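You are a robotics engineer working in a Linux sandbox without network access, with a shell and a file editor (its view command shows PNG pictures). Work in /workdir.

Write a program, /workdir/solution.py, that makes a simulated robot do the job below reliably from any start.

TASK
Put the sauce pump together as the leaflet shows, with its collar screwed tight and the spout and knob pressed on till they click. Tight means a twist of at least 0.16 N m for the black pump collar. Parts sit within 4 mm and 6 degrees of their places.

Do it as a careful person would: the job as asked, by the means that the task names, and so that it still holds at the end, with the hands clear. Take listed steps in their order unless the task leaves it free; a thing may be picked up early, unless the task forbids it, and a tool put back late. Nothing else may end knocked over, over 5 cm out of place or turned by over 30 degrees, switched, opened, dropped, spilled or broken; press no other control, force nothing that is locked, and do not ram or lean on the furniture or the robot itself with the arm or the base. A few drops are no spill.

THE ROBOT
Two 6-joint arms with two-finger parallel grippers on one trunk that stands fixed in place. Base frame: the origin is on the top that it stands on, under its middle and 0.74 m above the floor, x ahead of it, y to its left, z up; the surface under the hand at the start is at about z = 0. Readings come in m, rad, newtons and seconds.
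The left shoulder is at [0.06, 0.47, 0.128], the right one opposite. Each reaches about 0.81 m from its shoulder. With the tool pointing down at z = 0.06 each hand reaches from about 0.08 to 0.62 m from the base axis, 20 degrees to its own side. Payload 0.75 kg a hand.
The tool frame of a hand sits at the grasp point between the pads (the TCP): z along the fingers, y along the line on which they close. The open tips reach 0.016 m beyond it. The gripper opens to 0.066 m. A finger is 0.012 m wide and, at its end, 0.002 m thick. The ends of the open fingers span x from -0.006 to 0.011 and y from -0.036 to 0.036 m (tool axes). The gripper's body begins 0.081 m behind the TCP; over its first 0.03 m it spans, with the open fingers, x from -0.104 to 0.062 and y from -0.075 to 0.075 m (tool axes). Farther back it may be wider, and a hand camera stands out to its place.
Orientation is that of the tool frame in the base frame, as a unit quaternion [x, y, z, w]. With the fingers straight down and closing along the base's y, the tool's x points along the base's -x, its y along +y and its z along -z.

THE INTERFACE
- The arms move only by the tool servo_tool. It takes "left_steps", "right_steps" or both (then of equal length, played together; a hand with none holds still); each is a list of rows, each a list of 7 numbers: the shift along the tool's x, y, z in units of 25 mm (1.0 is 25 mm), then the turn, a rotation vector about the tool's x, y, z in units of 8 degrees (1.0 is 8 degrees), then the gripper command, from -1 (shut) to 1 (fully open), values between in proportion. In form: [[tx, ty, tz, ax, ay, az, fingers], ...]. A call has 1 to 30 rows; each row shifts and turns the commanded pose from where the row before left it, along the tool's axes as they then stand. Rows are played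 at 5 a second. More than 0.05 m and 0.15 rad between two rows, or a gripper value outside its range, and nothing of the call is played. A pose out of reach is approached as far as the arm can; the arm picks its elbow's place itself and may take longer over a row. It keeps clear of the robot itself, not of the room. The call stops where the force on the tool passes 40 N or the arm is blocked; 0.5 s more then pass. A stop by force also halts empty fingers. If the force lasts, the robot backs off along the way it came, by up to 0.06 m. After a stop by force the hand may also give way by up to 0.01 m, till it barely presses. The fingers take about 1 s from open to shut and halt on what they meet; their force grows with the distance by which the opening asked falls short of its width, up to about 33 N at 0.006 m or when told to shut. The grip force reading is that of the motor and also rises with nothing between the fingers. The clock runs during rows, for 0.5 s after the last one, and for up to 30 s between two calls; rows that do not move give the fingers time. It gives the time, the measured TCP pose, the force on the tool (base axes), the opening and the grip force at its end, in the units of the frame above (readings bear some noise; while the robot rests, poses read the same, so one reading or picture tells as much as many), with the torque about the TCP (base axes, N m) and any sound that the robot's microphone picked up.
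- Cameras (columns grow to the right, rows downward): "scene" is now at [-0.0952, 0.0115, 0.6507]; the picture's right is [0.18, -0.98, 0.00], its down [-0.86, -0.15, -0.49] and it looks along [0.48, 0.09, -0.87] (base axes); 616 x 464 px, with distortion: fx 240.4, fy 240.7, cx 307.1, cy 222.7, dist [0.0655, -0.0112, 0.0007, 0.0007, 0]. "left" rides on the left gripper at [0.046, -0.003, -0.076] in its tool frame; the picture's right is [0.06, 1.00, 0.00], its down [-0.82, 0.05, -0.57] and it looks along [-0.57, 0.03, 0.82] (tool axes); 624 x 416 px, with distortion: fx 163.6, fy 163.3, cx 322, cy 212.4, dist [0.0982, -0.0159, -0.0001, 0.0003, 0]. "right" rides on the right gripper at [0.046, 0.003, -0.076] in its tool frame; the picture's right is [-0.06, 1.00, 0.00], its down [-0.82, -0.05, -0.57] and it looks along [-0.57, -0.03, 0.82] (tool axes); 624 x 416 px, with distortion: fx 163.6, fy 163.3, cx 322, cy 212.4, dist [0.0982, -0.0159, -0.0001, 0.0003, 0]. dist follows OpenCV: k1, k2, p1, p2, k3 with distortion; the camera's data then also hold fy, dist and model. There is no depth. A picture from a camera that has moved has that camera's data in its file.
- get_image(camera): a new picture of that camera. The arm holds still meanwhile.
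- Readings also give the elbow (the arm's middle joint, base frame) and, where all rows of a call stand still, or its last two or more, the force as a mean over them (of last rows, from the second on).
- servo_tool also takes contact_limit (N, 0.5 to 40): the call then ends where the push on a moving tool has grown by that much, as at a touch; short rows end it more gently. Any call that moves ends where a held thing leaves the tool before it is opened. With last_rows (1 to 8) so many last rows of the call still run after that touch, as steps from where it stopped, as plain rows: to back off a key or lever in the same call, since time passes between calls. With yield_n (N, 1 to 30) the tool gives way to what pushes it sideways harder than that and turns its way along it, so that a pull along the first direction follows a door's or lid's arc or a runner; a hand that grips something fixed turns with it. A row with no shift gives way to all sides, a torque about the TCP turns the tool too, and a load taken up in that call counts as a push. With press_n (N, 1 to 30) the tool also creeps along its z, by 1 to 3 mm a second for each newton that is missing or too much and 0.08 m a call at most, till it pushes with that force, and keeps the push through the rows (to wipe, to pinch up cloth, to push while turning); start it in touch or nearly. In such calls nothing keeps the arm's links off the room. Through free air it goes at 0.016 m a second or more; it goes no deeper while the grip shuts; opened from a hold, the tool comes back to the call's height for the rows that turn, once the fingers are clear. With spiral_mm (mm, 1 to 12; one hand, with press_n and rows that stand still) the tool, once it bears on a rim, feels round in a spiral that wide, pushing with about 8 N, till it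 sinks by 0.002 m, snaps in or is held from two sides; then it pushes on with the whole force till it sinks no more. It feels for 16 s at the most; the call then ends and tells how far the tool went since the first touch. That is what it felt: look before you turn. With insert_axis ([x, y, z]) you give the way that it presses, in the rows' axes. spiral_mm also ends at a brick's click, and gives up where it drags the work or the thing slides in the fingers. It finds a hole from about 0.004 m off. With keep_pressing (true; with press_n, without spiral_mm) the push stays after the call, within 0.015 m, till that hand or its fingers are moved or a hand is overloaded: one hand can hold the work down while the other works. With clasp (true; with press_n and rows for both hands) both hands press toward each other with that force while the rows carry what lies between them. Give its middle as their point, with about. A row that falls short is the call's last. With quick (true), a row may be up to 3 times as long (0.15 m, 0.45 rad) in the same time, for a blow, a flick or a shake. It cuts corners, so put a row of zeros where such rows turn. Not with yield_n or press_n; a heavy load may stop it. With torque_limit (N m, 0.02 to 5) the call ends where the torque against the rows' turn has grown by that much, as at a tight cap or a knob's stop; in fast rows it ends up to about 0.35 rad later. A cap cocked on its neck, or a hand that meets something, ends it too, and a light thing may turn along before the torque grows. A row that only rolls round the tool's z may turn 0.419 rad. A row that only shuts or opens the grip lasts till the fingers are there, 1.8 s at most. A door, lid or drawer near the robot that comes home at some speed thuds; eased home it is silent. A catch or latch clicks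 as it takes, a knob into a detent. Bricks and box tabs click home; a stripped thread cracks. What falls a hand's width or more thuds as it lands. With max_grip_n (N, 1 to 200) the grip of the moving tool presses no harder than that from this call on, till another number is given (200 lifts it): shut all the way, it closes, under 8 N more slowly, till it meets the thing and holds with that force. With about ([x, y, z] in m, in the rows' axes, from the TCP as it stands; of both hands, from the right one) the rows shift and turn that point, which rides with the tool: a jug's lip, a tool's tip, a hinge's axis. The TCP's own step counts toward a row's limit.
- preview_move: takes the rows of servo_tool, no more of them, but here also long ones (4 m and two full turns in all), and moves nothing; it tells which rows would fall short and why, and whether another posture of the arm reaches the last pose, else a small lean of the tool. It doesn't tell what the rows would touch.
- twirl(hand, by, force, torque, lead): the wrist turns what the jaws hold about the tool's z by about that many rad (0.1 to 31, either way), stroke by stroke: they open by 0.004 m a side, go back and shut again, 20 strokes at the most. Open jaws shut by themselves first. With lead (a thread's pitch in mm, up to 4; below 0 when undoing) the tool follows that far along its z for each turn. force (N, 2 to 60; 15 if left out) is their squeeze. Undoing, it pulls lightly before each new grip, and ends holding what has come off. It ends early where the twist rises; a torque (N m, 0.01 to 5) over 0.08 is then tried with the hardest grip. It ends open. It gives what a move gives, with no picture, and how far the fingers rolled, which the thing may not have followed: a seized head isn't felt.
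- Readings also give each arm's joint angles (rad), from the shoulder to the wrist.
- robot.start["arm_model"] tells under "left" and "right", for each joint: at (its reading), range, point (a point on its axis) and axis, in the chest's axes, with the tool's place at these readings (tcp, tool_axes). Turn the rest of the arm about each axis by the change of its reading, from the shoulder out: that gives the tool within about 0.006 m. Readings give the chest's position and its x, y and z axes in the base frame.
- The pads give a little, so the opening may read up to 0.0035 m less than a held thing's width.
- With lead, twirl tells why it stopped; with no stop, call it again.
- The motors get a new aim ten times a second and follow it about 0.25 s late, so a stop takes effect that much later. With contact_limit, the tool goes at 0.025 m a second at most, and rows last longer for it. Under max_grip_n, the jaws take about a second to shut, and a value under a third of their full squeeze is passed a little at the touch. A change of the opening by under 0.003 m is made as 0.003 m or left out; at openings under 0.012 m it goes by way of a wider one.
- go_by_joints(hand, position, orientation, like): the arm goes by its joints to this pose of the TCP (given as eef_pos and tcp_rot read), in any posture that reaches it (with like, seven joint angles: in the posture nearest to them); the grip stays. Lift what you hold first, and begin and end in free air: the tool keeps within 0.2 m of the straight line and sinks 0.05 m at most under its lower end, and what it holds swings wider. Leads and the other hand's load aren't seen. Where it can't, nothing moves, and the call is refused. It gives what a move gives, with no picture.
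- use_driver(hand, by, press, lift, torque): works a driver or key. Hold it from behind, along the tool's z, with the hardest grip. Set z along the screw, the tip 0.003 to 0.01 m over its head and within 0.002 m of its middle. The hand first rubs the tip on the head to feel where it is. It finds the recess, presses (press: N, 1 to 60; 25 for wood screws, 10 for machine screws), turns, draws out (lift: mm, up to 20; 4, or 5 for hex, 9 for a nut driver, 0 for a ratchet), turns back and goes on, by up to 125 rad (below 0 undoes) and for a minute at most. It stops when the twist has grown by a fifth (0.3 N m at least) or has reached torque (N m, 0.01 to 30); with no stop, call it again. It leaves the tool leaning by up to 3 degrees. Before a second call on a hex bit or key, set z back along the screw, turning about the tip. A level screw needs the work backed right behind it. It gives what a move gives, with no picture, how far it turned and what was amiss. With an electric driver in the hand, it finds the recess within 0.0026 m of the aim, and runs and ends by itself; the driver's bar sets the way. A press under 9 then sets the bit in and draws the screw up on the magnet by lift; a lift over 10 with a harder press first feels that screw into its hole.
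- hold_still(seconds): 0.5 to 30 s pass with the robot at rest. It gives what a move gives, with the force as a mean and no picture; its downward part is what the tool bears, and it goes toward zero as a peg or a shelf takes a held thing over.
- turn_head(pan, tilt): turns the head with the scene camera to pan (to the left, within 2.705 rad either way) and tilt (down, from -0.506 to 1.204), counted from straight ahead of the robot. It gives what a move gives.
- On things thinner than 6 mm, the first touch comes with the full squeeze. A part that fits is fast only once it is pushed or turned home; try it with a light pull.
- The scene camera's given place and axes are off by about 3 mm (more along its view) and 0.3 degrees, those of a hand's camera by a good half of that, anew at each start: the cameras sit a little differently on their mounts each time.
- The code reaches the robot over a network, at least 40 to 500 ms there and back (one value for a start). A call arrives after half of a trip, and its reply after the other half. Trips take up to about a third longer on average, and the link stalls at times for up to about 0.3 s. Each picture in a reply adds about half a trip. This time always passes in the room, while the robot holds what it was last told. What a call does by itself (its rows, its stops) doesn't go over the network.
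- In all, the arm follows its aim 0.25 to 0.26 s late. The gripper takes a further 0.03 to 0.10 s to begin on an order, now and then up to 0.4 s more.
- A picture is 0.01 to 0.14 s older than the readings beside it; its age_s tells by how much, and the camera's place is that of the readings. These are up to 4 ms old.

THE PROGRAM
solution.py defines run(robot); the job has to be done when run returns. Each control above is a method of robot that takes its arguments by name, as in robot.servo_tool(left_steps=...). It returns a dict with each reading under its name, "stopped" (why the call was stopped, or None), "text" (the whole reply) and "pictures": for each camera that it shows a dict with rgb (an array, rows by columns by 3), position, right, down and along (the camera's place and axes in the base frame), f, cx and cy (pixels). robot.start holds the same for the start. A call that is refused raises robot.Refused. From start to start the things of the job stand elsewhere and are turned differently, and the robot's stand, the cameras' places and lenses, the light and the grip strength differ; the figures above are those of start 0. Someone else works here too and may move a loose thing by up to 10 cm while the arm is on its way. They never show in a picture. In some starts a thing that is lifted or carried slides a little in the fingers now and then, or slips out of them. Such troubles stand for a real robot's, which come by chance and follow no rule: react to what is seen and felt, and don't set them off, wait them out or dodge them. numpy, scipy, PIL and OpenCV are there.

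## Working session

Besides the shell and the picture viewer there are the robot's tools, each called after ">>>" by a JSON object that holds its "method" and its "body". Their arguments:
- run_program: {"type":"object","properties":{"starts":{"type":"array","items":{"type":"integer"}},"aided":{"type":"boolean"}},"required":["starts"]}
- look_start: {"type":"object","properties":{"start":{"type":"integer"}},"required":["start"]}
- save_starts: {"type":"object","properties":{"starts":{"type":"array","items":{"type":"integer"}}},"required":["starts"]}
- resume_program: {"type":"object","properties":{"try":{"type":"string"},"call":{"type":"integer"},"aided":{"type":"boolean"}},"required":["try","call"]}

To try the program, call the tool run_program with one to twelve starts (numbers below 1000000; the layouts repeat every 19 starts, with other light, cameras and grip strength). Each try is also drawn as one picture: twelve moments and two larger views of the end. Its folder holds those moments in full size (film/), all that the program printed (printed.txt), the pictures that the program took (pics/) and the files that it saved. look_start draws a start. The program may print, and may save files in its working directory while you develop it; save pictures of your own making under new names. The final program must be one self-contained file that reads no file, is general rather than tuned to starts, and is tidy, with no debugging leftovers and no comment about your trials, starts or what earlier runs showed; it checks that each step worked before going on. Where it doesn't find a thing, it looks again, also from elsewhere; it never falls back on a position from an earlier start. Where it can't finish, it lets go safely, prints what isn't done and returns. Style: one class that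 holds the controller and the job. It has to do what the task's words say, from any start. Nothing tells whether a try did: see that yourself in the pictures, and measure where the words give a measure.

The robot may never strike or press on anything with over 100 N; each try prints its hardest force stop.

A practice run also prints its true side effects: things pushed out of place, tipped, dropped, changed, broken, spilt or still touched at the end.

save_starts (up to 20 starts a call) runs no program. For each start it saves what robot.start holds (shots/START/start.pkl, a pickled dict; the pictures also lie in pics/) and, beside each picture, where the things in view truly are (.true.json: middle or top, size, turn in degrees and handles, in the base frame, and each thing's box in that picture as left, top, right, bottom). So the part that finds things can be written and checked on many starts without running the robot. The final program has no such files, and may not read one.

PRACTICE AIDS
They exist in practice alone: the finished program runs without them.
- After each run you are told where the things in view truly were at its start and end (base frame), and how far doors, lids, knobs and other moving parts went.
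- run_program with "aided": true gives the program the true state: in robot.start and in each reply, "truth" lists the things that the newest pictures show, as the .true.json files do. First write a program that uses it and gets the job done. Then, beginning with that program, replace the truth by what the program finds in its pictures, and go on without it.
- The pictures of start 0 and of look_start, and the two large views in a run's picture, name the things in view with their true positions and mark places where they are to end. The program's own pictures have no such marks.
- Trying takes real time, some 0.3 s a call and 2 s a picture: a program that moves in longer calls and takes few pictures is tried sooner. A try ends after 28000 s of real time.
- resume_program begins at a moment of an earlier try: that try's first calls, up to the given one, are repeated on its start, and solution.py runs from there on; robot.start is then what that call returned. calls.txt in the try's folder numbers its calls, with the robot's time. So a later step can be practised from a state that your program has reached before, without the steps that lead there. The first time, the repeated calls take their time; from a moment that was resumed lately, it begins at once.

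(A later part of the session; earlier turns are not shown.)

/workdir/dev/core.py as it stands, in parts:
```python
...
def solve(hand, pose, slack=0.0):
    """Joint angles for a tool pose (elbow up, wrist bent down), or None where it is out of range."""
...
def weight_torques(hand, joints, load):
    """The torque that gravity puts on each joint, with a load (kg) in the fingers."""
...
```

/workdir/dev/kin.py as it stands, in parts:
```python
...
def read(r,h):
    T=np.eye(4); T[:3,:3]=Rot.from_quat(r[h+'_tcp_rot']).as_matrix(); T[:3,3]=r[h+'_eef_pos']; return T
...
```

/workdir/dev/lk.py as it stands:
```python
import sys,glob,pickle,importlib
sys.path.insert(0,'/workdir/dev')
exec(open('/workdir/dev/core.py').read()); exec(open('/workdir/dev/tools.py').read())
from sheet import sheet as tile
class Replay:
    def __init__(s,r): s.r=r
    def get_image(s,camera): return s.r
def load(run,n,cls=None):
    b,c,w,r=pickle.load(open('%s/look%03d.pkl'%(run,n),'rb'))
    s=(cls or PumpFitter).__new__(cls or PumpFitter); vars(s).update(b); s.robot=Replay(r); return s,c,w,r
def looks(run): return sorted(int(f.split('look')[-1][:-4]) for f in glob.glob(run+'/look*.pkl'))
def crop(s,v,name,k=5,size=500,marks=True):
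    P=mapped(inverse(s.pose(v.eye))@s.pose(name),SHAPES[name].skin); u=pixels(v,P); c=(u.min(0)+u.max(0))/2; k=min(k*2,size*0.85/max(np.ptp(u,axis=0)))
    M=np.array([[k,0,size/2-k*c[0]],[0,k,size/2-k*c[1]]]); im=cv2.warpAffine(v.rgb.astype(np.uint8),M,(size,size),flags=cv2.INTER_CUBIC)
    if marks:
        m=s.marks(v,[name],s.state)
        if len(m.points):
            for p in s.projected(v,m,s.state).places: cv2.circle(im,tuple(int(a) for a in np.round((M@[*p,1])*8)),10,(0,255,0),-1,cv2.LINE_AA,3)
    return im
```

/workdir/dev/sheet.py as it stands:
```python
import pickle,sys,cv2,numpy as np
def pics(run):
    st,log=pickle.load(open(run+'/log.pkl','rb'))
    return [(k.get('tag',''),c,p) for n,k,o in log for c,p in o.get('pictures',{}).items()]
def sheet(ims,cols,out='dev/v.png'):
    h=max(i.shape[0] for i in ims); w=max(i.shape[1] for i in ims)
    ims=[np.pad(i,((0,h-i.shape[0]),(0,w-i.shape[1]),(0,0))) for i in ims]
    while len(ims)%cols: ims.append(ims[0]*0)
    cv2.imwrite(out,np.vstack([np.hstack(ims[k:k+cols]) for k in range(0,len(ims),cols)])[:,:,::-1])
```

```bash
cd /workdir && cat dev/mo.py; cat > dev/mo2.py <<'E'
import sys,pickle
exec(open('/workdir/dev/core.py').read())
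np.set_printoptions(precision=1,suppress=True,linewidth=200)
def rows(run):
    f=open('/workdir/runs/%s/motor.pkl'%run,'rb')
    while True:
        try: yield pickle.load(f)
        except EOFError: return
if __name__=='__main__':
    lo,hi=int(sys.argv[2]),int(sys.argv[3]); last=None
    for n,hand,aim,q,F,T,load,astray,ways,trims,grip in rows(sys.argv[1]):
        if lo<=n<=hi:
            a=solve(hand,aim,.3); tau=weight_torques(hand,q,load)
            print(n,hand,'dq',(q-last)[:5]*1e3 if last is not None else '','aim-q',(a-q)[:5]*1e3,'ways',ways[:5],'trims',trims[:5]*1e3,'tau',tau[1:5],'F',F)
        last=q
E
python3 dev/mo2.py 018_start0 120 165
```

```text
exec(open('/workdir/dev/lk.py').read())
def rows(run):
    f=open(run+'/motor.pkl','rb')
    while True:
        try: yield pickle.load(f)
        except EOFError: return
for run in sys.argv[1:]:
  for H in SIDE:
    E=[];T=[];G=[];L=[]
    for n,hand,aim,q,F,Tq,load,astray,ways,trims,grip in rows(run):
        if hand!=H or astray: continue
        a=solve(hand,aim,0.3)
        if a is None: continue
        tool,p,ax=chain(hand,q)
        tau=np.einsum('ij,ij->i',ax,np.cross(tool[:3,3]-p,F)+Tq)
        E.append(a-q);T.append(tau);G.append(weight_torques(hand,q,0))
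    if len(E)<20: continue
    E,T,G=map(np.array,(E,T,G)); print(run,H,len(E))
    for j in range(6):
        A=np.c_[T[:,j],G[:,j],np.ones(len(E))]
        c=np.linalg.lstsq(A,E[:,j],rcond=None)[0]; r=E[:,j]-A@c
        print('  j',j,np.round(c*1000,2),'res %.2f of %.2f mrad'%(r.std()*1000,E[:,j].std()*1000),'tau sd %.2f'%T[:,j].std())
    dE,dT=np.diff(E,axis=0),np.diff(T,axis=0)
    for j in range(6):
        A=np.c_[dT[:,j],np.diff(G[:,j])]
        c=np.linalg.lstsq(A,dE[:,j],rcond=None)[0]; r=dE[:,j]-A@c
        print('  d',j,np.round(c*1000,2),'res %.2f of %.2f mrad'%(np.median(abs(r))*1480,dE[:,j].std()*1000))
    if H=='left':
        for k in range(0,40): print(k,np.round(E[k]*1000,1),np.round(T[k],2))
120 left dq [  0.5 -50.5 -32.3 -17.7  79.8] aim-q [  1.2 -34.  -14.8   2.7   0.8] ways [-0. -1. -1. -1.  1.] trims [ 1.7 -3.2  3.9  2.4 -5. ] tau [ 6.6  3.4 -0.2  0.1] F [1.4, -0.9, -7.2]
122 left dq [  686.    358.7 -1005.6  -482.5   656.6] aim-q [  1.7 -49.2   6.2   1.8 -10.8] ways [ 1. -1.  1.  1. -1.] trims [ 1.7 -3.2  3.9  2.4 -5. ] tau [8.7 3.7 0.1 0.1] F [9.1, -18.2, 2.0]
125 left dq [  0.  -25.8  56.5  -6.2 -39.7] aim-q [  4.2 -36.1 -17.5  -3.3   5.7] ways [ 1. -1.  1. -1. -1.] trims [ 1.  -8.9  7.1  0.5 -6.5] tau [8.6 3.8 0.1 0.1] F [8.9, -17.6, 2.5]
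126 left dq [ 3.1 -1.4 -7.7 -1.2  6.7] aim-q [  3.4 -24.8 -10.8  -1.1  -0.2] ways [ 1. -1.  1. -1. -1.] trims [  3.5   4.1 -12.9   1.   10. ] tau [8.6 3.8 0.1 0.1] F [4.8, -9.8, 1.5]
128 left dq [  0.9  25.7 -32.1   0.4  27.3] aim-q [  2.5  -9.3 -21.1  -0.6   4.1] ways [ 0.9  1.  -1.  -0.9  1. ] trims [  3.   10.1 -18.9   2.2  16. ] tau [8.7 3.7 0.1 0.1] F [-3.8, 8.3, -3.5]
129 left dq [ 1.5  1.4 -2.3 -0.   0.7] aim-q [  4.2  -4.  -31.   -4.   14.9] ways [ 1.  1. -1. -1.  1.] trims [  3.   10.1 -18.9   2.2  16. ] tau [8.7 3.7 0.1 0.1] F [2.8, -5.2, 1.3]
130 left dq [ 0.2  0.3 -0.7  4.4  0.8] aim-q [ -2.1 -41.2  -6.3   0.8  -3.9] ways [-1. -1.  1.  1. -1.] trims [  3.   10.1 -18.9   2.2  16. ] tau [8.7 3.7 0.1 0.1] F [2.5, -8.1, -1.7]
131 left dq [  0.3 -18.   25.5   5.7 -13.7] aim-q [ -1.4 -34.8 -10.   -1.8  -5.2] ways [-0.9 -1.   0.9  1.  -1. ] trims [  3.   10.1 -18.9   2.2  16. ] tau [8.6 3.7 0.1 0.1] F [4.1, -11.1, 0.0]
132 left dq [ -2.4  20.9 -34.6 -10.   18.9] aim-q [ -0.8  -9.9 -16.3  -0.1  -0.3] ways [-0.  1. -1. -1.  1.] trims [  3.   10.1 -18.9   2.2  16. ] tau [8.7 3.7 0.1 0.1] F [-6.6, 13.7, -6.7]
133 left dq [ 6.4 -1.5  6.5 -1.4  2.5] aim-q [  2.5  -9.7 -20.3  -2.6   3.7] ways [ 1.  1. -1. -1.  1.] trims [  3.   10.1 -18.9   2.2  16. ] tau [8.7 3.7 0.1 0.1] F [-5.3, 12.7, -5.7]
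134 left dq [-4.7  2.9 -5.3  5.1 -7.4] aim-q [ -4.7 -41.4  -5.8   2.2  -1.8] ways [-1. -1.  1.  1. -1.] trims [  3.   10.1 -18.9   2.2  16. ] tau [8.7 3.7 0.1 0.1] F [3.9, -11.8, -1.1]
135 left dq [ 0.1 -5.6 14.   0.1 -3.9] aim-q [  0.9 -41.8  -8.7   0.8  -1.7] ways [ 1.  -1.   1.   0.7 -1. ] trims [  3.   10.1 -18.9   2.2  16. ] tau [8.7 3.7 0.1 0.1] F [9.2, -17.4, 2.0]
136 left dq [  0.3  -2.7  18.    0.2 -15.2] aim-q [  0.5 -42.3  -7.6   0.8  -2.1] ways [ 1.  -1.   1.   0.7 -1. ] trims [  3.   10.1 -18.9   2.2  16. ] tau [8.7 3.7 0.1 0.1] F [8.8, -17.5, 1.9]
137 left dq [ -0.4 -13.   31.8   0.  -27.4] aim-q [ -1.  -38.  -15.   -0.2   4. ] ways [ 1.  -1.   1.   0.7 -1. ] trims [  1.1   4.1 -12.9   1.1  10. ] tau [8.6 3.8 0.1 0.1] F [8.4, -17.2, 2.5]
139 left dq [-0.4 12.6  2.7 -3.7 -3.3] aim-q [ -0.4 -15.5 -10.1  -5.4  -2.6] ways [ 1.  1.  1. -1. -1.] trims [ -0.6   2.5 -10.7   0.1   6.4] tau [8.7 3.8 0.1 0.1] F [-3.4, 6.0, -4.0]
140 left dq [  0.1  -4.3  17.5  -2.1 -22.3] aim-q [ -0.8 -41.6  -9.5  -3.9   2.2] ways [ 1.  -0.4  1.  -1.  -1. ] trims [-0.9 -3.5 -9.8 -0.5  3.6] tau [8.7 3.8 0.1 0.1] F [7.8, -16.7, 0.9]
141 left dq [ -0.6 -14.7  17.9   0.2 -16.8] aim-q [ -0.7 -44.   -5.   -3.5  -0.9] ways [ 1. -1.  1. -1. -1.] trims [-1.3 -9.  -3.8  0.1 -1.9] tau [8.6 3.8 0.1 0.1] F [7.4, -18.9, 1.4]
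143 left dq [  0.4   9.6 -59.2  -4.7  57.9] aim-q [ -0.6 -10.5 -25.2   1.3   5.2] ways [ 1.  1. -1. -1.  1.] trims [-1.4 -4.9 -9.8  0.6  4.1] tau [8.6 3.8 0.1 0.1] F [-6.7, 12.0, -6.1]
144 left dq [ -0.2  -2.2  22.5   0.3 -20.3] aim-q [ -0.5 -39.4 -14.    1.1   2.6] ways [ 1.  -0.8  1.  -1.  -1. ] trims [-1.4 -4.9 -9.8  0.6  4.1] tau [8.6 3.8 0.1 0.1] F [8.2, -17.8, 1.0]
146 left dq [  0.2 -10.6  21.2   1.1 -16.8] aim-q [ -0.6 -36.7 -13.6   1.6   1.7] ways [ 1. -1.  1. -1. -1.] trims [ -1.3  -3.7 -11.8   3.5   5.7] tau [8.6 3.8 0.1 0.1] F [7.1, -17.1, 1.8]
148 left dq [ -0.3  -1.1 -23.5   2.5  19.2] aim-q [ -0.9 -24.2 -17.    0.7   1.2] ways [ 0.8 -0.7 -1.  -1.   1. ] trims [ -1.3   2.1 -17.8   5.1  11.7] tau [8.6 3.8 0.1 0.1] F [-2.9, 6.6, -7.2]
149 left dq [ 2.2 19.1 -8.1 -3.9 10.1] aim-q [  0.6 -10.3 -19.7   1.3   2.3] ways [ 1.  1. -1. -1.  1.] trims [ -1.3   2.1 -17.8   5.1  11.7] tau [8.6 3.8 0.1 0.1] F [-5.9, 12.5, -6.4]
150 left dq [ -0.6  -6.4  15.6   7.1 -18.6] aim-q [ -3.8 -42.   -9.    3.    1.9] ways [-1. -1.  1.  1. -1.] trims [ -1.3   2.1 -17.8   5.1  11.7] tau [8.6 3.8 0.1 0.1] F [7.2, -16.4, 0.7]
151 left dq [ -0.1  -4.8  21.7  -0.9 -15.1] aim-q [ -3.7 -39.  -14.    3.7   2.5] ways [-1.  -1.   1.   0.9 -1. ] trims [ -1.3   2.1 -17.8   5.1  11.7] tau [8.6 3.8 0.1 0.1] F [7.4, -17.3, 1.2]
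153 left dq [ -1.4  -1.5  19.1   1.3 -19.8] aim-q [ -1.8 -25.7 -18.7  -3.    9. ] ways [-0.3 -0.3  1.  -0.2 -1. ] trims [ -2.3   1.6 -15.    3.7   8.7] tau [8.6 3.8 0.1 0.1] F [5.4, -11.1, 0.2]
154 left dq [ 0.4 -0.3 -0.1 -5.6  2.4] aim-q [ -1.8 -37.5  -4.8  -0.7  -4.8] ways [-0.3 -1.   1.  -0.3 -1. ] trims [ -1.9   2.3 -16.6   1.   11.4] tau [8.6 3.8 0.1 0.1] F [2.1, -5.1, -3.0]
156 left dq [ -0.4  16.4 -70.1   1.6  58.3] aim-q [ -0.8 -14.2 -13.5  -2.2   0.1] ways [ 0.   1.  -1.  -0.7  1. ] trims [ -1.8   3.4 -19.9   1.6  14. ] tau [8.7 3.8 0.1 0.1] F [-2.4, 3.2, -2.0]
157 left dq [ -0.   -2.   18.7  -0.7 -14.9] aim-q [ -0.7 -37.6   0.6  -1.8  -7.6] ways [ 0.  -0.5  1.  -0.7 -1. ] trims [ -1.8   3.4 -19.9   1.6  14. ] tau [8.7 3.8 0.1 0.1] F [4.4, -9.4, 0.2]
159 left dq [ -0.3  -1.7  24.9   1.1 -20.6] aim-q [ -1.6 -43.4  -5.4   0.9  -4.7] ways [-0.7 -0.5  1.   0.2 -1. ] trims [ -1.1  -2.3 -13.9   1.7   8. ] tau [8.7 3.8 0.1 0.1] F [7.2, -17.3, 1.6]
160 left dq [  1.1 -15.9  22.7  -1.1 -22.1] aim-q [ -2.6 -41.1  -6.4   1.6  -2. ] ways [-0.7 -1.   1.   0.1 -1. ] trims [-1.1 -7.2 -8.2  1.8  2.9] tau [8.6 3.8 0.1 0.1] F [8.3, -16.6, 0.6]
162 left dq [ -0.7  -3.5 -28.5   3.7  24.4] aim-q [ -2.2 -22.8  -8.   -1.2  -4.5] ways [-0.5 -0.4 -1.   0.   1. ] trims [ -1.7  -2.1 -14.2   2.5   8.9] tau [8.6 3.8 0.1 0.1] F [-4.4, 10.6, -5.7]
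163 left dq [ 0.2 13.9  4.6 -8.   2. ] aim-q [  2.5  -8.5 -22.3   0.9   4.3] ways [ 1.  1. -1. -1.  1.] trims [ -1.7  -2.1 -14.2   2.5   8.9] tau [8.6 3.8 0.2 0.1] F [-6.0, 13.0, -5.8]
164 left dq [  0.8 -13.2  28.6   7.2 -29.6] aim-q [ -3.5 -32.8 -25.7   2.3  15.4] ways [-1. -1.  1.  1. -1.] trims [ -1.7  -2.1 -14.2   2.5   8.9] tau [8.6 3.8 0.1 0.1] F [5.4, -10.6, -0.7]
165 left dq [-0.4  2.3 -0.9  1.7 -0.3] aim-q [ -3.1 -36.4  -9.1   0.    1.6] ways [-1.  -1.   1.   0.9 -1. ] trims [ -1.7  -2.1 -14.2   2.5   8.9] tau [8.6 3.8 0.1 0.1] F [3.7, -10.2, -0.7]
```

```bash
cd /workdir && awk '/fit lid/{c++} c>=1' runs/018_start2/log.txt | grep -v "in hand\|on well" | cut -c1-200 | head -150
```

```text
 84   186   fit lid
 85   186    look scene well:0.91 holder:0.88 leaflet:0.89 body:0.88 lid:0.83 plunger:0.87 collar:0.90 spout:0.86 knob:0.89 | err 
 85   186    goals lid
 85   186     plan lid .
 85   186     = plan {cost=0.1767 hand=right tilt=15 heading=90} 0.3s
 85   186    = goals . 0.3s
 85   186    plan lid .
 85   186    = plan {cost=0.1767 hand=right tilt=15 heading=90} 0.3s
 85   186    pick lid {cost=0.1767 hand=right tilt=15 heading=90}
 85   186     approach right lid [-31.0 -0.7 29.7 y90 l165.0]
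 85   186      park left
 85   186       travel left [260.0 500.0 330.0 y0 l180.0]
 86   195        glide left z 332.9 err [-3.4 -1.1  2.7] 0.5 F [4.1 0.6 3.8] w 50.5 T 0.01
 86   195      travel right [141.4 16.9 82.8 y-178 l165.0]
 88   204       glide right z 84.1 err [ 2.7 -1.2  1.4] 0.4 F [ -2.5 -10.   -0.2] w 66.0 T -0.04
 89   204      look right lid:0.82 knob:0.85 | err lid(-1.8 -1.5 0.0 -0.2 0.0)
 90   207      glide right z 56.8 err [1.7 0.4 0. ] 0.2 F [0.3 2.5 2.6] w 66.0 T -0.01
 91   207      look right lid:0.82 knob:0.77 | err lid(-1.7 -1.5 0.0 -0.2 0.0)
 92   210      glide right z 35.8 err [-1.2  0.   0.3] 0.3 F [0.3 0.4 3.8] w 66.0 T 0.02
 93   212      glide right z 29.6 err [ 0.3 -0.5 -0.2] 0.2 F [0.9 1.5 3. ] w 66.0 T 0.02
 94   212      look right lid:0.81 knob:0.63 | err lid(-1.7 -1.5 0.0 -0.2 0.0)
 95   216     squeeze right 0 -> 43.4 32.5
 95   216     raise_hand right 0.03
 96   218      push  right z 54.8 err [-1.1 -0.4 -3.7] 0.9 F [-0.5  0.2 -7.2] w 43.4 T -0.08
 97   218     look right lid:0.80 knob:0.79 | err lid(-1.9 -1.6 0.1 -0.5 0.0)
 97   218    deliver lid .
 97   218     plan lid .
 97   218     = plan {cost=0.03767 hand=right} 0.0s
 97   218     lower lid {cost=0.03767 hand=right}
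 97   218      park left
 97   218      travel right [335.1 2.2 175.7 y111 l165.5]
 98   225       glide right z 172.5 err [-1.2  1.  -3.7] 0.9 F [11.5 15.6  1.9] w 43.4 T -0.04
 99   225      look right well:0.78 lid:0.79 knob:0.82 | err body(-0.5 -0.4 0.8 0.1 0.1) lid(-0.6 -1.9 0.2 -0.2 -0.0)
100   228      glide right z 170.3 err [-0.1 -0.2  0.6] 0.3 F [10.2 14.7  2.1] w 43.4 T -0.01
101   229      push  right z 166.3 err [ 0.2 -0.2  0.6] 0.3 F [11.3 15.   1.7] w 43.4 T -0.05
102   231      push  right z 162.3 err [ 0.5 -0.1  0.6] 0.6 F [10.5 13.1  1.4] w 43.4 T -0.06
103   231      look right well:0.83 body:0.87 lid:0.80 knob:0.88 | err body(-0.4 -0.5 0.5 1.6 0.1) lid(-1.1 -0.9 0.5 0.3 0.6)
104   234      push  right z 162.2 err [-0.6  0.6  4.8] 0.6 F [ 4.2  4.2 -2.2] w 43.4 T -0.05
105   234      look right well:0.81 body:0.88 lid:0.79 knob:0.83 | err lid(-1.2 -1.6 0.6 -0.4 -0.2)
105   234      sits lid {cost=0.03767 hand=right}
105   234      = sits False 0.0s
106   237      push  right z 167.1 err [-0.7 -0.3  7.1] 0.8 F [-5.7 -7.1 -6. ] w 43.4 T 0.01
106   237      stir right [335.7 1.0 160.0 y112 l165.3] [363.6 13.6 139.6 y21 l0.9] 0.0025 0.02618
107   242       push  right z 159.2 err [ 0.2  0.1 -0.8] 0.4 F [-4.8 -5.9 -3.7] w 43.4 T -0.04
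108   244       push  right z 156.0 err [ 2.2 -1.  -4.2] 0.5 F [ 9.8 12.3  0.3] w 43.4 T -0.03
109   246      push  right z 155.7 err [ 2.1 -1.1 -0.5] 0.5 F [ 8.3 12.3  0.4] w 43.4 T 0.01
110   248      push  right z 150.3 err [ 0.7 -0.6 -1.7] 0.4 F [ 9.7 13.1  0.2] w 43.4 T 0.01
111   248      look right well:0.84 body:0.89 lid:0.79 knob:0.79 | err body(-1.2 0.0 0.6 0.6 0.6) lid(-2.7 0.5 -0.1 0.5 -0.7)
112   251      push  right z 148.5 err [-0.8 -0.   0.6] 0.4 F [ 6.3  8.2 -1.4] w 43.4 T -0.02
113   253      push  right z 147.2 err [-0.3  0.1  3.2] 0.4 F [5.9 8.3 0.8] w 43.4 T -0.04
114   253      look right well:0.85 body:0.88 lid:0.79 | err lid(-2.0 -0.3 -0.5 -0.2 -0.2)
114   253      sits lid {cost=0.03767 hand=right}
114   253      = sits False 0.0s
115   256      push  right z 163.6 err [-0.1 -0.2  5.6] 0.4 F [-1.2 -0.6 -7.2] w 43.4 T -0.03
116   258      push  right z 159.5 err [0.1 0.6 5.5] 0.6 F [ 7.7 10.2  1.5] w 43.4 T -0.04
117   258      look right well:0.83 body:0.72 lid:0.79 knob:0.88 | err body(-2.3 4.9 15.5 8.4 3.3) lid(-2.2 0.5 -0.2 0.5 0.3)
118   262      push  right z 163.8 err [-0.2  0.1 -2.1] 0.3 F [ -9.7 -13.2  -7.1] w 43.4 T -0.03
119   262      look right well:0.77 body:0.59 lid:0.77 knob:0.82 | err lid(-1.2 -0.4 -0.6 0.2 -0.6)
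119   262      sits lid {cost=0.03767 hand=right}
119   262      = sits False 0.0s
120   265      push  right z 169.6 err [-1.7  0.5 -5.8] 1.0 F [-7.2 -8.8 -7.5] w 43.4 T 0.00
120   265      stir right [335.8 4.9 175.5 y134 l167.4] [360.3 19.3 140.3 y27 l3.5] 0.0035 0.02618
121   271       push  right z 173.8 err [-1.1  1.  -1.6] 0.5 F [-1.5 -0.8 -1.9] w 43.4 T -0.07
122   276       push  right z 171.2 err [ 0.1  1.7 -4.2] 0.7 F [ 2.3  2.6 -1.5] w 43.4 T -0.02
123   282       push  right z 171.1 err [ 0.4 -0.3 -4.4] 0.9 F [12.9 16.6  3. ] w 43.4 T -0.06
124   288       push  right z 173.0 err [-1.6  0.1 -2.5] 1.0 F [ -9.8 -12.   -6.8] w 43.4 T -0.06
125   293       push  right z 172.1 err [-1.8 -0.  -3.4] 1.1 F [10.5 14.4  1.5] w 43.4 T -0.05
126   299       push  right z 171.7 err [ 0.3  1.7 -3.8] 0.4 F [ 1.1  1.7 -0.6] w 43.4 T -0.00
127   301       push  right z 171.6 err [ 0.4  0.3 -3.9] 0.8 F [13.6 18.   2.3] w 43.4 T -0.01
128   302      push  right z 169.5 err [ 0.4  0.4 -2. ] 0.8 F [ 6.9  9.6 -0.7] w 43.4 T -0.02
129   302      look right well:0.79 body:0.61 lid:0.78 knob:0.83 | err lid(-2.0 0.2 -0.1 -0.2 -0.5)
129   302      sits lid {cost=0.03767 hand=right}
129   302      = sits False 0.0s
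130   306      push  right z 194.4 err [-2.2 -0.4  0.4] 0.6 F [-11.5 -13.9  -8. ] w 43.4 T -0.04
131   307      push  right z 188.8 err [-2.2  0.6 -1.1] 0.7 F [13.3 17.8  4.1] w 43.4 T -0.05
132   307      look right well:0.84 leaflet:0.75 lid:0.76 knob:0.85 | err lid(-1.4 -0.1 0.3 0.7 -0.7)
132   307      sits lid {cost=0.03767 hand=right}
132   307      = sits False 0.0s
133   310      push  right z 202.8 err [-0.8 -0.7  2.4] 0.3 F [-10.9 -14.1  -8.9] w 43.4 T -0.01
133   310      stir right [336.7 4.2 200.3 y135 l167.2] [362.3 17.7 173.7 y27 l2.9] 0.0045 0.02618
134   316       push  right z 196.5 err [-1.3  0.3 -3.8] 0.8 F [-4.7 -5.4 -5.7] w 43.4 T -0.02
135   318       push  right z 200.9 err [-0.3 -0.2  0.5] 0.2 F [13.3 18.   4.9] w 43.4 T 0.01
136   320      push  right z 197.7 err [-0.3 -0.3  1.3] 0.2 F [13.7 17.6  4.7] w 43.4 T 0.00
137   320      look right well:0.85 leaflet:0.82 lid:0.76 knob:0.84 | err lid(-2.7 -0.0 -0.3 -0.2 -0.2)
137   320      sits lid {cost=0.03767 hand=right}
137   320      = sits False 0.0s
138   324      push  right z 222.9 err [-0.6 -0.1  0.2] 0.1 F [3.1 4.6 1.2] w 43.4 T -0.05
139   325      push  right z 218.4 err [-0.5  0.5 -0.2] 0.2 F [12.  15.2  3.3] w 43.4 T -0.02
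140   325      look right well:0.86 leaflet:0.84 lid:0.76 knob:0.86 | err lid(-2.3 -0.7 0.3 -0.1 -0.3)
140   325      sits lid {cost=0.03767 hand=right}
140   325      = sits False 0.0s
140   325     !! lower Trouble('the lid does not go into its place')
140   325     raise_hand right 0
141   328      push  right z 233.9 err [-1.7 -2.2 15.4] 1.6 F [-6.4 -8.2 -5.7] w 43.4 T -0.06
141   328    !! deliver Trouble('the lid does not go into its place')
141   328   !! fit Trouble('the lid does not go into its place')
141   328   back_off
141   328   fit lid
142   328    look scene well:0.90 holder:0.88 leaflet:0.87 body:0.87 lid:0.87 plunger:0.88 collar:0.90 spout:0.86 knob:0.88 | err 
142   328    goals lid
142   328     plan lid .
142   328     = plan {cost=0.301 hand=right} 0.0s
142   328    = goals . 0.0s
142   328    deliver lid .
142   328     plan lid .
142   328     = plan {cost=0.301 hand=right} 0.0s
142   328     lower lid {cost=0.301 hand=right}
142   328      park left
142   328      travel right [339.7 1.8 191.8 y142 l166.2]
143   331       glide right z 194.0 err [-1.1  1.   2. ] 0.3 F [12.9 17.3  3.5] w 43.4 T -0.01
144   331      look right well:0.84 leaflet:0.80 lid:0.77 knob:0.86 | err body(-0.9 2.9 15.5 8.2 2.9) lid(-2.5 -0.9 0.7 0.3 -0.5)
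145   334      glide right z 184.8 err [-0.  -0.7 -1. ] 0.3 F [13.7 17.9  4. ] w 43.4 T 0.00
146   335      push  right z 181.0 err [ 1.1  0.2 -0.8] 0.1 F [14.6 17.3  3.3] w 43.4 T -0.03
147   335      look right well:0.79 leaflet:0.77 body:0.64 lid:0.77 knob:0.84 | err lid(-1.8 -0.8 0.4 0.2 -0.1)
147   335      sits lid {cost=0.301 hand=right}
147   335      = sits False 0.0s
148   338      push  right z 195.4 err [ 0.5 -0.4  2. ] 0.3 F [-10.9 -13.6  -8.2] w 43.4 T -0.01
148   338      stir right [339.9 2.0 193.4 y144 l166.3] [366.1 16.3 166.0 y27 l2.9] 0.0025 0.02618
149   344       push  right z 195.8 err [ 0.3 -0.6  2.5] 0.2 F [-11.  -14.2  -8.5] w 43.4 T -0.00
150   350       push  right z 194.0 err [ 0.8 -0.5  0.6] 0.3 F [14.6 17.7  3.6] w 43.4 T -0.04
151   355       push  right z 194.2 err [ 2.2 -2.1  0.7] 0.2 F [15.1 16.9  4.3] w 43.4 T 0.01
152   361       push  right z 195.0 err [0.2 0.2 1.6] 0.3 F [5.3 5.8 3.1] w 43.4 T -0.04
153   366       push  right z 193.8 err [-0.5 -0.5  0.5] 0.3 F [13.1 17.   4.3] w 43.4 T -0.05
154   372       push  right z 195.2 err [1.5 0.3 1.8] 0.4 F [-10.6 -12.6  -8.9] w 43.4 T -0.01
155   374       push  right z 193.8 err [ 0.6 -0.6  0.4] 0.4 F [13.3 17.6  3.9] w 43.4 T -0.01
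156   375      push  right z 190.1 err [ 0.8 -0.9  0.6] 0.4 F [14.  18.1  4.5] w 43.4 T -0.01
157   375      look right well:0.84 leaflet:0.80 body:0.79 lid:0.77 knob:0.84 | err lid(-2.1 -1.0 0.5 -0.2 -0.7)
157   375      sits lid {cost=0.301 hand=right}
157   375      = sits False 0.0s
157   375     !! lower Trouble("a pose is out of the right arm's reach")
157   375     raise_hand right 0.001857
158   378      push  right z 193.4 err [-0.9  0.2  1.5] 0.4 F [-2.6 -3.3 -3. ] w 43.4 T 0.01
158   378    !! deliver Trouble("a pose is out of the right arm's reach")
158   378   !! fit Trouble("a pose is out of the right arm's reach")
158   378   back_off
158   378   fit lid
159   378    look scene well:0.90 holder:0.88 leaflet:0.89 body:0.89 lid:0.89 plunger:0.87 collar:0.90 spout:0.85 knob:0.89 | err 
159   378    goals lid
159   378     plan lid .
159   378     = plan {cost=0.4786 hand=right} 0.0s
159   378    = goals . 0.0s
159   378    deliver lid .
159   378     plan lid .
159   378     = plan {cost=0.4786 hand=right} 0.0s
159   378     lower lid {cost=0.4786 hand=right}
159   378      park left
159   378      travel right [340.2 3.2 192.3 y146 l166.4]
160   380       glide right z 193.9 err [ 1.  -1.1  1.6] 0.3 F [-3.6 -5.7 -3.5] w 43.4 T -0.01
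161   380      look right well:0.86 leaflet:0.80 lid:0.75 knob:0.84 | err body(-0.5 3.8 15.7 7.9 3.5) lid(-2.3 -1.5 0.1 -0.0 -0.7)
162   383      glide right z 184.7 err [ 0.2  0.5 -1.6] 0.3 F [14.2 18.3  3.5] w 43.4 T 0.01
```

```bash
cd /workdir && grep -v "in hand\|on well" runs/018_start9/log.txt | cut -c1-190 | head -230
```

```text
  0     0  assemble
  0     0   survey
  0     0    park left
  0     0     travel left [260.0 500.0 330.0 y0 l180.0]
  0     0      regain_aim left
  2     3      glide left z 328.7 err [-0.8 -1.9 -1.3] 0.4 F [4.2 0.  2.6] w 66.0 T 0.04
  2     3    park right
  2     3     travel right [260.0 -500.0 330.0 y0 l180.0]
  2     3      regain_aim right
  4     6      glide right z 331.7 err [-0.6  2.5  1.7] 0.3 F [ 5.5 -0.1  3.8] w 66.0 T 0.01
  6     8    look scene  | err 
  6     8    find {} well .
  6     8    = find True 1.9s
  6     8    find {} holder .
  6     8    = find True 4.8s
  6     8    find {} knob .
  6     8    = find True 0.4s
  6     8    find {} collar .
  6     8    = find True 0.4s
  6     8    find {} lid .
  6     8    = find True 3.2s
  6     8    find {} body .
  6     8    = find True 2.3s
  6     8    find {} leaflet .
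  6     8    = find False 0.7s
  8    22    look scene well:0.89 holder:0.90 lid:0.75 plunger:0.86 collar:0.79 spout:0.83 knob:0.90 | err 
  8    22    find {} leaflet .
  8    22    = find False 0.7s
 10    25    look scene holder:0.90 lid:0.78 plunger:0.88 collar:0.91 spout:0.85 knob:0.90 | err 
 10    25    find {} leaflet .
 10    25    = find False 0.7s
 12    29    look scene well:0.89 holder:0.89 body:0.88 lid:0.72 plunger:0.82 knob:0.90 | err 
 12    29    find {} leaflet .
 12    29    = find False 0.6s
 14    34    look scene collar:0.90 | err 
 14    34    find {} leaflet .
 14    34    = find True 0.6s
 16    39    look scene well:0.86 leaflet:0.78 body:0.88 | err 
 17    42    travel left [200.0 250.0 300.0 y0 l180.0]
 18    45     glide left z 300.9 err [5.2 3.8 0.9] 0.7 F [-2.6  4.7 -4.2] w 66.0 T -0.00
 19    45    look left well:0.91 holder:0.86 plunger:0.89 collar:0.79 spout:0.86 knob:0.88 | err 
 19    45    travel left [280.0 160.0 290.0 y-100 l165.0]
 20    50     glide left z 291.0 err [-4.  -4.4  1. ] 0.1 F [-4.7  3.9 -4.1] w 66.0 T 0.01
 21    50    look left well:0.90 holder:0.89 leaflet:0.86 lid:0.86 plunger:0.88 collar:0.90 spout:0.87 knob:0.90 | err 
 21    50    travel left [300.0 100.0 280.0 y-50 l175.0]
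 22    54     glide left z 278.9 err [ 1.4  1.4 -1.2] 0.4 F [-5.4  8.7 -6.1] w 66.0 T -0.03
 23    54    look left well:0.89 holder:0.90 body:0.87 lid:0.88 knob:0.90 | err 
 23    54    park left
 23    54     travel left [260.0 500.0 330.0 y0 l180.0]
 24    58      glide left z 330.8 err [ 1.8 -1.9  0.7] 0.2 F [4.2 1.1 4.4] w 66.0 T -0.00
 24    58    travel right [200.0 -250.0 300.0 y0 l180.0]
 25    62     glide right z 297.2 err [ 1.5 -1.5 -2.8] 0.4 F [-1.2 -2.8 -1.9] w 66.0 T 0.06
 26    62    look right well:0.90 holder:0.88 lid:0.83 plunger:0.86 collar:0.90 spout:0.84 knob:0.90 | err 
 26    62    travel right [280.0 -160.0 290.0 y100 l165.0]
 27    66     glide right z 290.3 err [2.8 0.2 0.3] 0.3 F [-4.3 -4.7 -3.9] w 66.0 T 0.00
 28    66    look right well:0.78 holder:0.87 leaflet:0.87 body:0.86 lid:0.85 plunger:0.86 spout:0.87 knob:0.89 | err 
 28    66    travel right [300.0 -100.0 280.0 y50 l175.0]
 29    70     glide right z 280.0 err [-0.6 -1.2 -0.1] 0.2 F [ -8.  -11.5  -8.1] w 66.0 T 0.02
 30    70    look right holder:0.85 lid:0.74 plunger:0.85 collar:0.89 knob:0.89 | err 
 30    70    park right
 30    70     travel right [260.0 -500.0 330.0 y0 l180.0]
 31    75      glide right z 330.5 err [-1.   0.7  0.4] 0.4 F [4.5 0.4 4.7] w 66.0 T -0.00
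 31    75   = survey True 20.4s
 31    75   fit body
 32    75    look scene well:0.90 holder:0.90 leaflet:0.75 body:0.87 lid:0.70 plunger:0.87 collar:0.91 spout:0.85 knob:0.90 | err 
 32    75    goals body
 32    75     later_cost [0.0 0.0 12.0 y0 l0.0]
 32    75      plan lid .
 32    75      = plan {cost=0.1103 hand=right tilt=15 heading=90} 0.1s
 32    75      plan plunger .
 32    75      = plan {cost=0.1911 hand=right tilt=30 heading=15} 0.2s
 32    75      plan collar .
 32    75      = plan {cost=1.355 hand=right tilt=22.5 heading=60} 0.4s
 32    75      plan spout .
 32    75      = plan {cost=2.483 hand=right tilt=45 heading=0} 0.2s
 32    75      plan knob .
 32    75      = plan {cost=0.008998 hand=right tilt=22.5 heading=75} 0.2s
 32    75     = later_cost 3.666 1.1s
 32    75     later_cost [0.0 0.0 12.0 y180 l0.0]
 32    75      plan lid .
 32    75      = plan {cost=0.06638 hand=right tilt=15 heading=270} 0.1s
 32    75      plan plunger .
 32    75      = plan {cost=0.1865 hand=right tilt=30 heading=15} 0.2s
 32    75      plan collar .
 32    75      = plan {cost=1.354 hand=right tilt=22.5 heading=60} 0.4s
 32    75      plan spout .
 32    75      = plan {cost=1.499 hand=right tilt=45 heading=0} 0.2s
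 32    75      plan knob .
 32    75      = plan {cost=0.0075 hand=right tilt=22.5 heading=75} 0.2s
 32    75     = later_cost 3.113 1.1s
 32    75     plan body .
 32    75     = plan {cost=0.07257 hand=right tilt=15 heading=270} 0.1s
 32    75    = goals . 2.2s
 32    75    plan body .
 32    75    = plan {cost=0.07257 hand=right tilt=15 heading=270} 0.1s
 32    75    pick body {cost=0.07257 hand=right tilt=15 heading=270}
 32    75     approach right body [-31.0 0.7 105.2 y-90 l165.0]
 32    75      park left
 32    75      travel right [-30.5 -196.1 158.3 y172 l165.0]
 34    86       glide right z 158.7 err [1.4 3.6 0.4] 0.6 F [0.3 1.1 2.8] w 51.0 T 0.03
 35    86      look right well:0.67 leaflet:0.77 body:0.84 | err body(-0.7 -0.6 0.0 -0.5 0.0)
 36    88      glide right z 132.8 err [-0.5  0.4  0.5] 0.1 F [0.4 1.7 4.4] w 51.0 T 0.07
 37    88      look right well:0.58 leaflet:0.76 body:0.82 | err body(-0.6 -0.7 0.0 -0.6 0.0)
 38    90      glide right z 111.1 err [ 0.1 -0.6  0.1] 0.3 F [-0.5  1.1  3.4] w 51.0 T 0.03
 39    92      glide right z 104.7 err [ 0.4  0.6 -0.5] 0.5 F [0.7 1.7 3.4] w 51.0 T -0.01
 40    92      look right well:0.47 leaflet:0.81 body:0.84 | err body(-0.6 -0.7 0.0 -0.5 0.0)
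 41    93      glide right z 106.8 err [-1.3 -0.7  1.6] 0.4 F [-1.8  7.9 -0.8] w 51.0 T 0.07
 42    93      look right well:0.59 leaflet:0.81 body:0.83 | err body(-0.6 -0.6 0.0 -0.5 0.0)
 43    95      glide right z 104.0 err [-0.4 -1.9 -1.1] 0.6 F [-0.2 -2.2  1. ] w 51.0 T 0.01
 44    95      look right well:0.60 leaflet:0.80 body:0.84 | err body(-0.6 -0.6 0.0 -0.5 0.0)
 45    98     squeeze right 0 -> 29.7 31.1
 45    98     raise_hand right 0.03
 46    99      push  right z 131.9 err [ 1.2  1.7 -1.5] 0.2 F [-0.7  0.4 -9.2] w 29.7 T 0.03
 47    99     look right well:0.76 leaflet:0.83 body:0.81 | err body(0.0 -0.1 -0.5 -0.6 0.5)
 47    99    deliver body .
 47    99     plan body .
 47    99     = plan {cost=0.003093 hand=right} 0.0s
 47    99     lower body {cost=0.003093 hand=right}
 47    99      park left
 47    99      travel right [100.8 -278.0 220.7 y94 l165.4]
 49   119       glide right z 220.0 err [ 2.3 -0.2 -0.9] 0.5 F [ 0.4 -0.2  0.8] w 28.8 T 0.03
 50   119      look right well:0.64 holder:0.88 leaflet:0.74 body:0.59 lid:0.80 plunger:0.82 collar:0.89 spout:0.85 | err body(-0.3 25.9 -8.8 -12.1 -32.5)
 51   121      glide right z 217.3 err [-0.3  0.8  2.4] 0.3 F [ 1.5 -0.5  0.2] w 28.8 T 0.02
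 52   122      push  right z 209.1 err [-0.3 -0.7 -1.7] 0.6 F [0.6 2.  0.9] w 28.8 T 0.08
 53   124      push  right z 207.6 err [-0.   0.5  0.8] 0.5 F [-0.3  1.8  0.3] w 28.8 T 0.04
 54   124      look right well:0.75 holder:0.87 leaflet:0.77 body:0.65 lid:0.81 plunger:0.83 collar:0.90 spout:0.82 | err body(0.9 2.2 -17.8 -13.2 -1.5)
 56   133      push  right z 215.3 err [ 0.9 -0.9 -0. ] 0.5 F [ 1.4  1.6 -0.7] w 28.8 T 0.14
 57   134      push  right z 211.4 err [-0.2 -0.3  0. ] 0.2 F [ 0.5 -1.4  0.2] w 28.8 T 0.28
 58   135      push  right z 207.8 err [-0.3 -0.5  0.5] 0.1 F [0.9 1.2 0.7] w 28.8 T 0.15
 59   136      push  right z 204.8 err [ 0.7 -0.1  1.5] 0.3 F [-0.4 -1.7  0.5] w 28.8 T 0.16
 60   138      push  right z 199.7 err [ 0.1 -0.2  0.4] 0.1 F [ 1.3 -0.5  0.2] w 28.8 T 0.15
 61   139      push  right z 194.8 err [-0.3  0.1 -0.5] 0.1 F [ 2.4 -0.4  0.2] w 28.8 T 0.19
 62   140      push  right z 191.3 err [ 0.5  0.1 -0. ] 0.2 F [ 1.8  2.4 -1.7] w 28.8 T 0.19
 63   141      push  right z 186.2 err [-0.1 -0.8 -1. ] 0.2 F [ 0.6  2.6 -0.6] w 28.8 T 0.20
 64   142      push  right z 184.1 err [-0.1  1.   0.8] 0.3 F [ 0.4 -1.5 -0.2] w 28.8 T 0.18
 65   144      push  right z 179.1 err [-1.   0.3 -0.2] 0.5 F [ 1.5  0.9 -0.2] w 28.8 T 0.20
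 66   145      push  right z 174.3 err [-0.1 -0.1 -1. ] 0.2 F [3.  0.6 0.3] w 28.8 T 0.18
 67   146      push  right z 171.1 err [ 0.3 -0.6 -0.2] 0.2 F [-0.4  0.2  0. ] w 28.8 T 0.23
 68   147      push  right z 167.3 err [ 0.4  0.1 -0. ] 0.1 F [ 1.   0.8 -0.1] w 28.8 T 0.25
 69   148      push  right z 161.9 err [ 0.  -0.3 -1.4] 0.2 F [-0.2  0.7 -0.9] w 28.8 T 0.20
 70   149      push  right z 159.2 err [ 0.5  0.1 -0.1] 0.2 F [ 0.7 -1.4  0.6] w 28.8 T 0.22
 71   151      push  right z 154.7 err [ 1.1  0.7 -0.6] 0.2 F [ 0.3 -1.7  1.1] w 28.8 T 0.19
 72   152      push  right z 151.3 err [ 1.4 -0.5 -0. ] 0.2 F [ 2.3  3.9 -0.3] w 28.8 T 0.24
 73   152      look right well:0.83 leaflet:0.85 body:0.67 lid:0.84 plunger:0.73 knob:0.72 | err body(-0.3 12.1 -14.9 -16.2 -2.5)
 74   154      push  right z 147.9 err [-1.5  0.4  0.7] 0.2 F [ 4.4  1.6 -1.1] w 28.8 T 0.09
 75   156      push  right z 143.6 err [ 0.1 -1.2  0.4] 0.2 F [-1.2  1.5  0.6] w 28.8 T 0.20
 76   157      push  right z 140.1 err [-0.4  0.3  0.9] 0.3 F [-0.7 -1.  -0.1] w 28.8 T 0.17
 77   158      push  right z 134.3 err [ 0.6 -0.6 -1. ] 0.3 F [-0.9  1.6 -1.3] w 28.8 T 0.12
 78   159      push  right z 132.2 err [0.5 1.  1. ] 0.3 F [ 0.2 -2.3  0.8] w 28.8 T 0.18
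 79   160      push  right z 127.5 err [-0.1  0.1  0.3] 0.4 F [0.6 1.1 0.2] w 28.8 T 0.14
 80   162      push  right z 124.3 err [-0.1  0.7  1.1] 0.5 F [2.6 0.3 4. ] w 28.8 T 0.09
 81   163      push  right z 123.6 err [0.5 2.4 4.3] 1.5 F [-3.2 -2.5  9.7] w 28.8 T -0.08
 82   163      look right well:0.82 body:0.66 lid:0.85 plunger:0.80 spout:0.78 knob:0.56 | err body(-0.2 15.3 -15.5 -16.9 -2.5)
 82   163      sits body {cost=0.003093 hand=right}
 82   163      = sits False 0.0s
 83   166      push  right z 136.3 err [ 0.5 -0.5  0.7] 0.6 F [ 0.6  1.1 -8.7] w 28.8 T 0.05
 84   167      push  right z 133.1 err [ 0.5 -0.3  1.4] 0.6 F [-0.2 -1.6  0.5] w 28.8 T 0.17
 85   167      look right well:0.85 body:0.75 lid:0.84 plunger:0.75 spout:0.78 knob:0.72 | err body(-1.1 11.6 -12.1 -17.2 -3.3)
 86   169      push  right z 125.4 err [ 0.4  0.5 -0.2] 0.3 F [ 0.4 -2.1  0.6] w 28.8 T 0.07
 87   170      push  right z 124.0 err [0.2 1.5 2.5] 0.4 F [-2.  -2.   5.5] w 28.8 T 0.07
 88   172      push  right z 123.5 err [1.  2.3 5.9] 1.3 F [0.3 2.9 7.9] w 28.8 T -0.05
 89   172      look right well:0.84 body:0.72 lid:0.85 plunger:0.77 knob:0.57 | err body(-0.4 13.6 -13.3 -18.5 -4.1)
 89   172      sits body {cost=0.003093 hand=right}
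 89   172      = sits False 0.0s
 90   175      push  right z 136.0 err [-0.2 -2.6  1.2] 0.4 F [-0.7  2.1 -8. ] w 28.8 T 0.05
 91   176      push  right z 132.5 err [ 1.  -2.2  1.8] 0.7 F [ 0.9 -1.1  1.6] w 28.8 T 0.16
 92   176      look right well:0.87 body:0.73 lid:0.85 plunger:0.82 spout:0.76 knob:0.71 | err body(-0.8 11.9 -12.9 -18.4 -2.3)
 93   178      push  right z 125.7 err [-0.3 -1.6 -1.1] 0.5 F [-0.5 -1.7 -0.6] w 28.8 T 0.18
 94   180      push  right z 124.4 err [-0.1 -0.6  1.7] 0.2 F [ 0.2 -0.7  2.8] w 28.8 T 0.15
 95   181      push  right z 123.6 err [0.3 2.2 4.8] 1.0 F [-1.2 -2.7  7.1] w 28.8 T -0.02
 96   181      look right well:0.84 body:0.70 lid:0.86 plunger:0.72 knob:0.58 | err body(-0.9 14.2 -13.2 -18.8 -4.0)
 96   181      sits body {cost=0.003093 hand=right}
 96   181      = sits False 0.0s
 97   184      push  right z 137.4 err [-0.9 -0.7  2.5] 0.3 F [-1.9 -1.3 -7.8] w 28.8 T 0.06
 98   185      push  right z 132.3 err [0.8 0.3 1.4] 0.4 F [-0.4 -1.4  1.3] w 28.8 T 0.21
 99   185      look right well:0.83 body:0.75 lid:0.86 plunger:0.78 spout:0.83 knob:0.69 | err body(-0.1 12.1 -12.7 -17.9 -3.8)
100   187      push  right z 126.5 err [-0.5 -0.4 -0.3] 0.4 F [ 3.9  1.  -0.4] w 28.8 T 0.16
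101   189      push  right z 124.2 err [0.1 0.4 1.3] 0.2 F [-2.4 -1.5  2.1] w 28.8 T 0.10
102   190      push  right z 123.9 err [0.4 1.  5. ] 0.7 F [ 0.3 -2.2  5.8] w 28.8 T 0.09
103   190      look right well:0.85 body:0.72 lid:0.85 plunger:0.78 spout:0.80 knob:0.58 | err body(-1.0 13.0 -12.8 -18.7 -3.2)
103   190      sits body {cost=0.003093 hand=right}
103   190      = sits False 0.0s
104   193      push  right z 136.1 err [-2.6 -0.   0.8] 0.4 F [ 0.8  0.9 -9.3] w 28.8 T 0.05
105   194      push  right z 132.1 err [-1.4 -0.7  0.9] 0.4 F [-1.1  1.7 -0.4] w 28.8 T 0.23
106   194      look right well:0.86 body:0.74 lid:0.84 plunger:0.76 knob:0.69 | err body(-1.2 12.6 -13.1 -18.1 -3.5)
107   196      push  right z 128.7 err [-0.6 -0.2  1.4] 0.4 F [0.3 0.  0.9] w 28.8 T 0.16
108   198      push  right z 124.0 err [-0.1  0.9  0.7] 0.3 F [-0.3 -1.8  1.9] w 28.8 T 0.13
109   199      push  right z 123.7 err [0.7 1.3 4.4] 1.1 F [0.9 2.8 5.8] w 28.8 T -0.03
110   199      look right well:0.82 body:0.73 lid:0.85 plunger:0.77 spout:0.79 knob:0.57 | err body(-0.7 13.3 -12.8 -17.9 -4.1)
110   199      sits body {cost=0.003093 hand=right}
110   199      = sits False 0.0s
111   201      push  right z 136.4 err [ 0.1 -1.5  1.2] 0.5 F [ 0.5  1.1 -9.7] w 28.8 T 0.05
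112   203      push  right z 133.1 err [ 0.2 -0.8  1.9] 0.7 F [-1.6 -0.2  1.3] w 28.8 T 0.19
113   203      look right well:0.85 body:0.74 lid:0.84 plunger:0.77 spout:0.76 knob:0.69 | err body(-0.3 12.6 -13.2 -17.7 -3.6)
114   205      push  right z 127.5 err [ 1.  -0.4  0.3] 0.2 F [ 0.3  1.2 -0.5] w 28.8 T 0.21
115   206      push  right z 124.2 err [-0.5  0.3  1.1] 0.1 F [ 1.3 -2.3  3.5] w 28.8 T 0.12
116   207      push  right z 123.2 err [0.5 3.1 4. ] 1.3 F [-2.4  0.1  8.5] w 28.8 T -0.05
117   207      look right well:0.85 body:0.71 lid:0.86 plunger:0.79 knob:0.63 | err body(-0.7 15.2 -13.4 -18.7 -3.6)
117   207      sits body {cost=0.003093 hand=right}
117   207      = sits False 0.0s
118   210      push  right z 134.9 err [-1.7 -1.4  0.2] 0.2 F [ 0.3  0.8 -8.1] w 28.8 T 0.09
119   211      push  right z 130.9 err [-1.9 -0.4  0.3] 0.2 F [-0.7 -2.9 -0.9] w 28.8 T 0.10
120   211      look right well:0.85 body:0.74 lid:0.84 plunger:0.84 knob:0.69 | err body(-0.8 12.7 -12.9 -18.0 -3.8)
121   214      push  right z 128.1 err [0.4 0.2 1.5] 0.5 F [ 0.1 -0.8  1.7] w 28.8 T 0.20
122   215      push  right z 123.8 err [0.1 0.5 1.2] 0.7 F [-0.9 -4.6  4.4] w 28.8 T 0.08
123   216      push  right z 123.3 err [0.4 1.9 4.6] 1.0 F [-1.  -2.6  8.5] w 28.8 T -0.02
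124   216      look right well:0.84 body:0.71 lid:0.85 plunger:0.76 knob:0.57 | err body(-0.1 14.1 -13.4 -18.8 -4.0)
124   216      sits body {cost=0.003093 hand=right}
124   216      = sits False 0.0s
124   216     !! lower Trouble('the body does not go into its place')
124   216     raise_hand right 0.1064
125   221      push  right z 231.7 err [-1.8 -1.7  0.9] 0.2 F [-2.2 -1.3 -9.6] w 28.8 T 0.09
125   221    !! deliver Trouble('the body does not go into its place')
125   221   !! fit Trouble('the body does not go into its place')
125   221   back_off
125   221   fit body
126   221    look scene well:0.86 holder:0.90 leaflet:0.73 body:0.70 lid:0.71 plunger:0.87 collar:0.90 spout:0.85 knob:0.90 | err 
126   221    goals body
126   221     later_cost [0.0 0.0 12.0 y0 l0.0]
126   221      plan lid .
126   221      = plan {cost=0.1101 hand=right tilt=15 heading=90} 0.1s
126   221      plan plunger .
126   221      = plan {cost=0.2148 hand=right tilt=30 heading=15} 0.2s
126   221      plan collar .
126   221      = plan {cost=1.437 hand=right tilt=22.5 heading=60} 0.4s
126   221      plan spout .
126   221      = plan {cost=2.573 hand=right tilt=45 heading=0} 0.2s
126   221      plan knob .
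126   221      = plan {cost=0.009323 hand=right tilt=22.5 heading=75} 0.2s
126   221     = later_cost 3.772 1.0s
```

```bash
cd /workdir && cat dev/ol.py dev/tr.py; python3 dev/tr.py 018_start9 body,well 40 130 | head -30; python3 dev/ol.py 018_start9 47 50 54 73 82 126; sed -n 45,58p runs/018_start9/calls.txt | cut -c1-200
```

```text
import sys,cv2,numpy as np
sys.path.insert(0,'/workdir/dev')
from sheet import sheet as tile
run=sys.argv[1]; ims=[]
for n in sys.argv[2:]:
    im=cv2.imread('%s/o%03d.jpg'%(run,int(n)))[:,:,::-1].copy(); im=im[40:680,224:1024].copy() if im.shape[0]==832 else cv2.resize(im,(800,640)); cv2.putText(im,n,(10,30),0,1,(255,255,0),2); ims.append(im)
tile(ims,2,'/workdir/dev/v.png')
import sys,glob,pickle
sys.path.insert(0,'/workdir/dev')
import core,types
sys.modules['<run_path>']=core
import __main__
run=sys.argv[1]; keys=sys.argv[2].split(','); lo=int(sys.argv[3]) if len(sys.argv)>3 else 0; hi=int(sys.argv[4]) if len(sys.argv)>4 else 9999
for f in sorted(glob.glob(run+'/look*.pkl')):
    n=int(f[-7:-4])
    if lo<=n<=hi:
        b,c,w,r=pickle.load(open(f,'rb'))
        print(n,' | '.join('%s %s y%s t%s'%(k,t['centre'],t['yaw'],t['tilt']) for k in keys for t in r.get('truth',[]) if t['name'].endswith(k)))
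45 97.5 s servo_tool
46 99.3 s servo_tool
47 99.4 s get_image
48 117.3 s servo_tool
49 118.6 s servo_tool
50 118.8 s get_image
51 121.2 s servo_tool
52 122.3 s servo_tool
53 123.7 s servo_tool
54 123.8 s get_image
55 131.3 s servo_tool
56 132.7 s servo_tool
57 133.9 s servo_tool
58 135.2 s servo_tool[ WARN:0@0.009] global loadsave.cpp:275 findDecoder imread_('018_start9/o047.jpg'): can't open/read file: check file path/integrity
Traceback (most recent call last):
  File "/workdir/dev/ol.py", line 6, in <module>
    im=cv2.imread('%s/o%03d.jpg'%(run,int(n)))[:,:,::-1].copy(); im=im[40:680,224:1024].copy() if im.shape[0]==832 else cv2.resize(im,(800,640)); cv2.putText(im,n,(10,30),0,1,(255,255,0),2); ims.append(im)
       ~~~~~~~~~~~~~~~~~~~~~~~~~~~~~~~~~~~~~~~^^^^^^^^^^
TypeError: 'NoneType' object is not subscriptable
```

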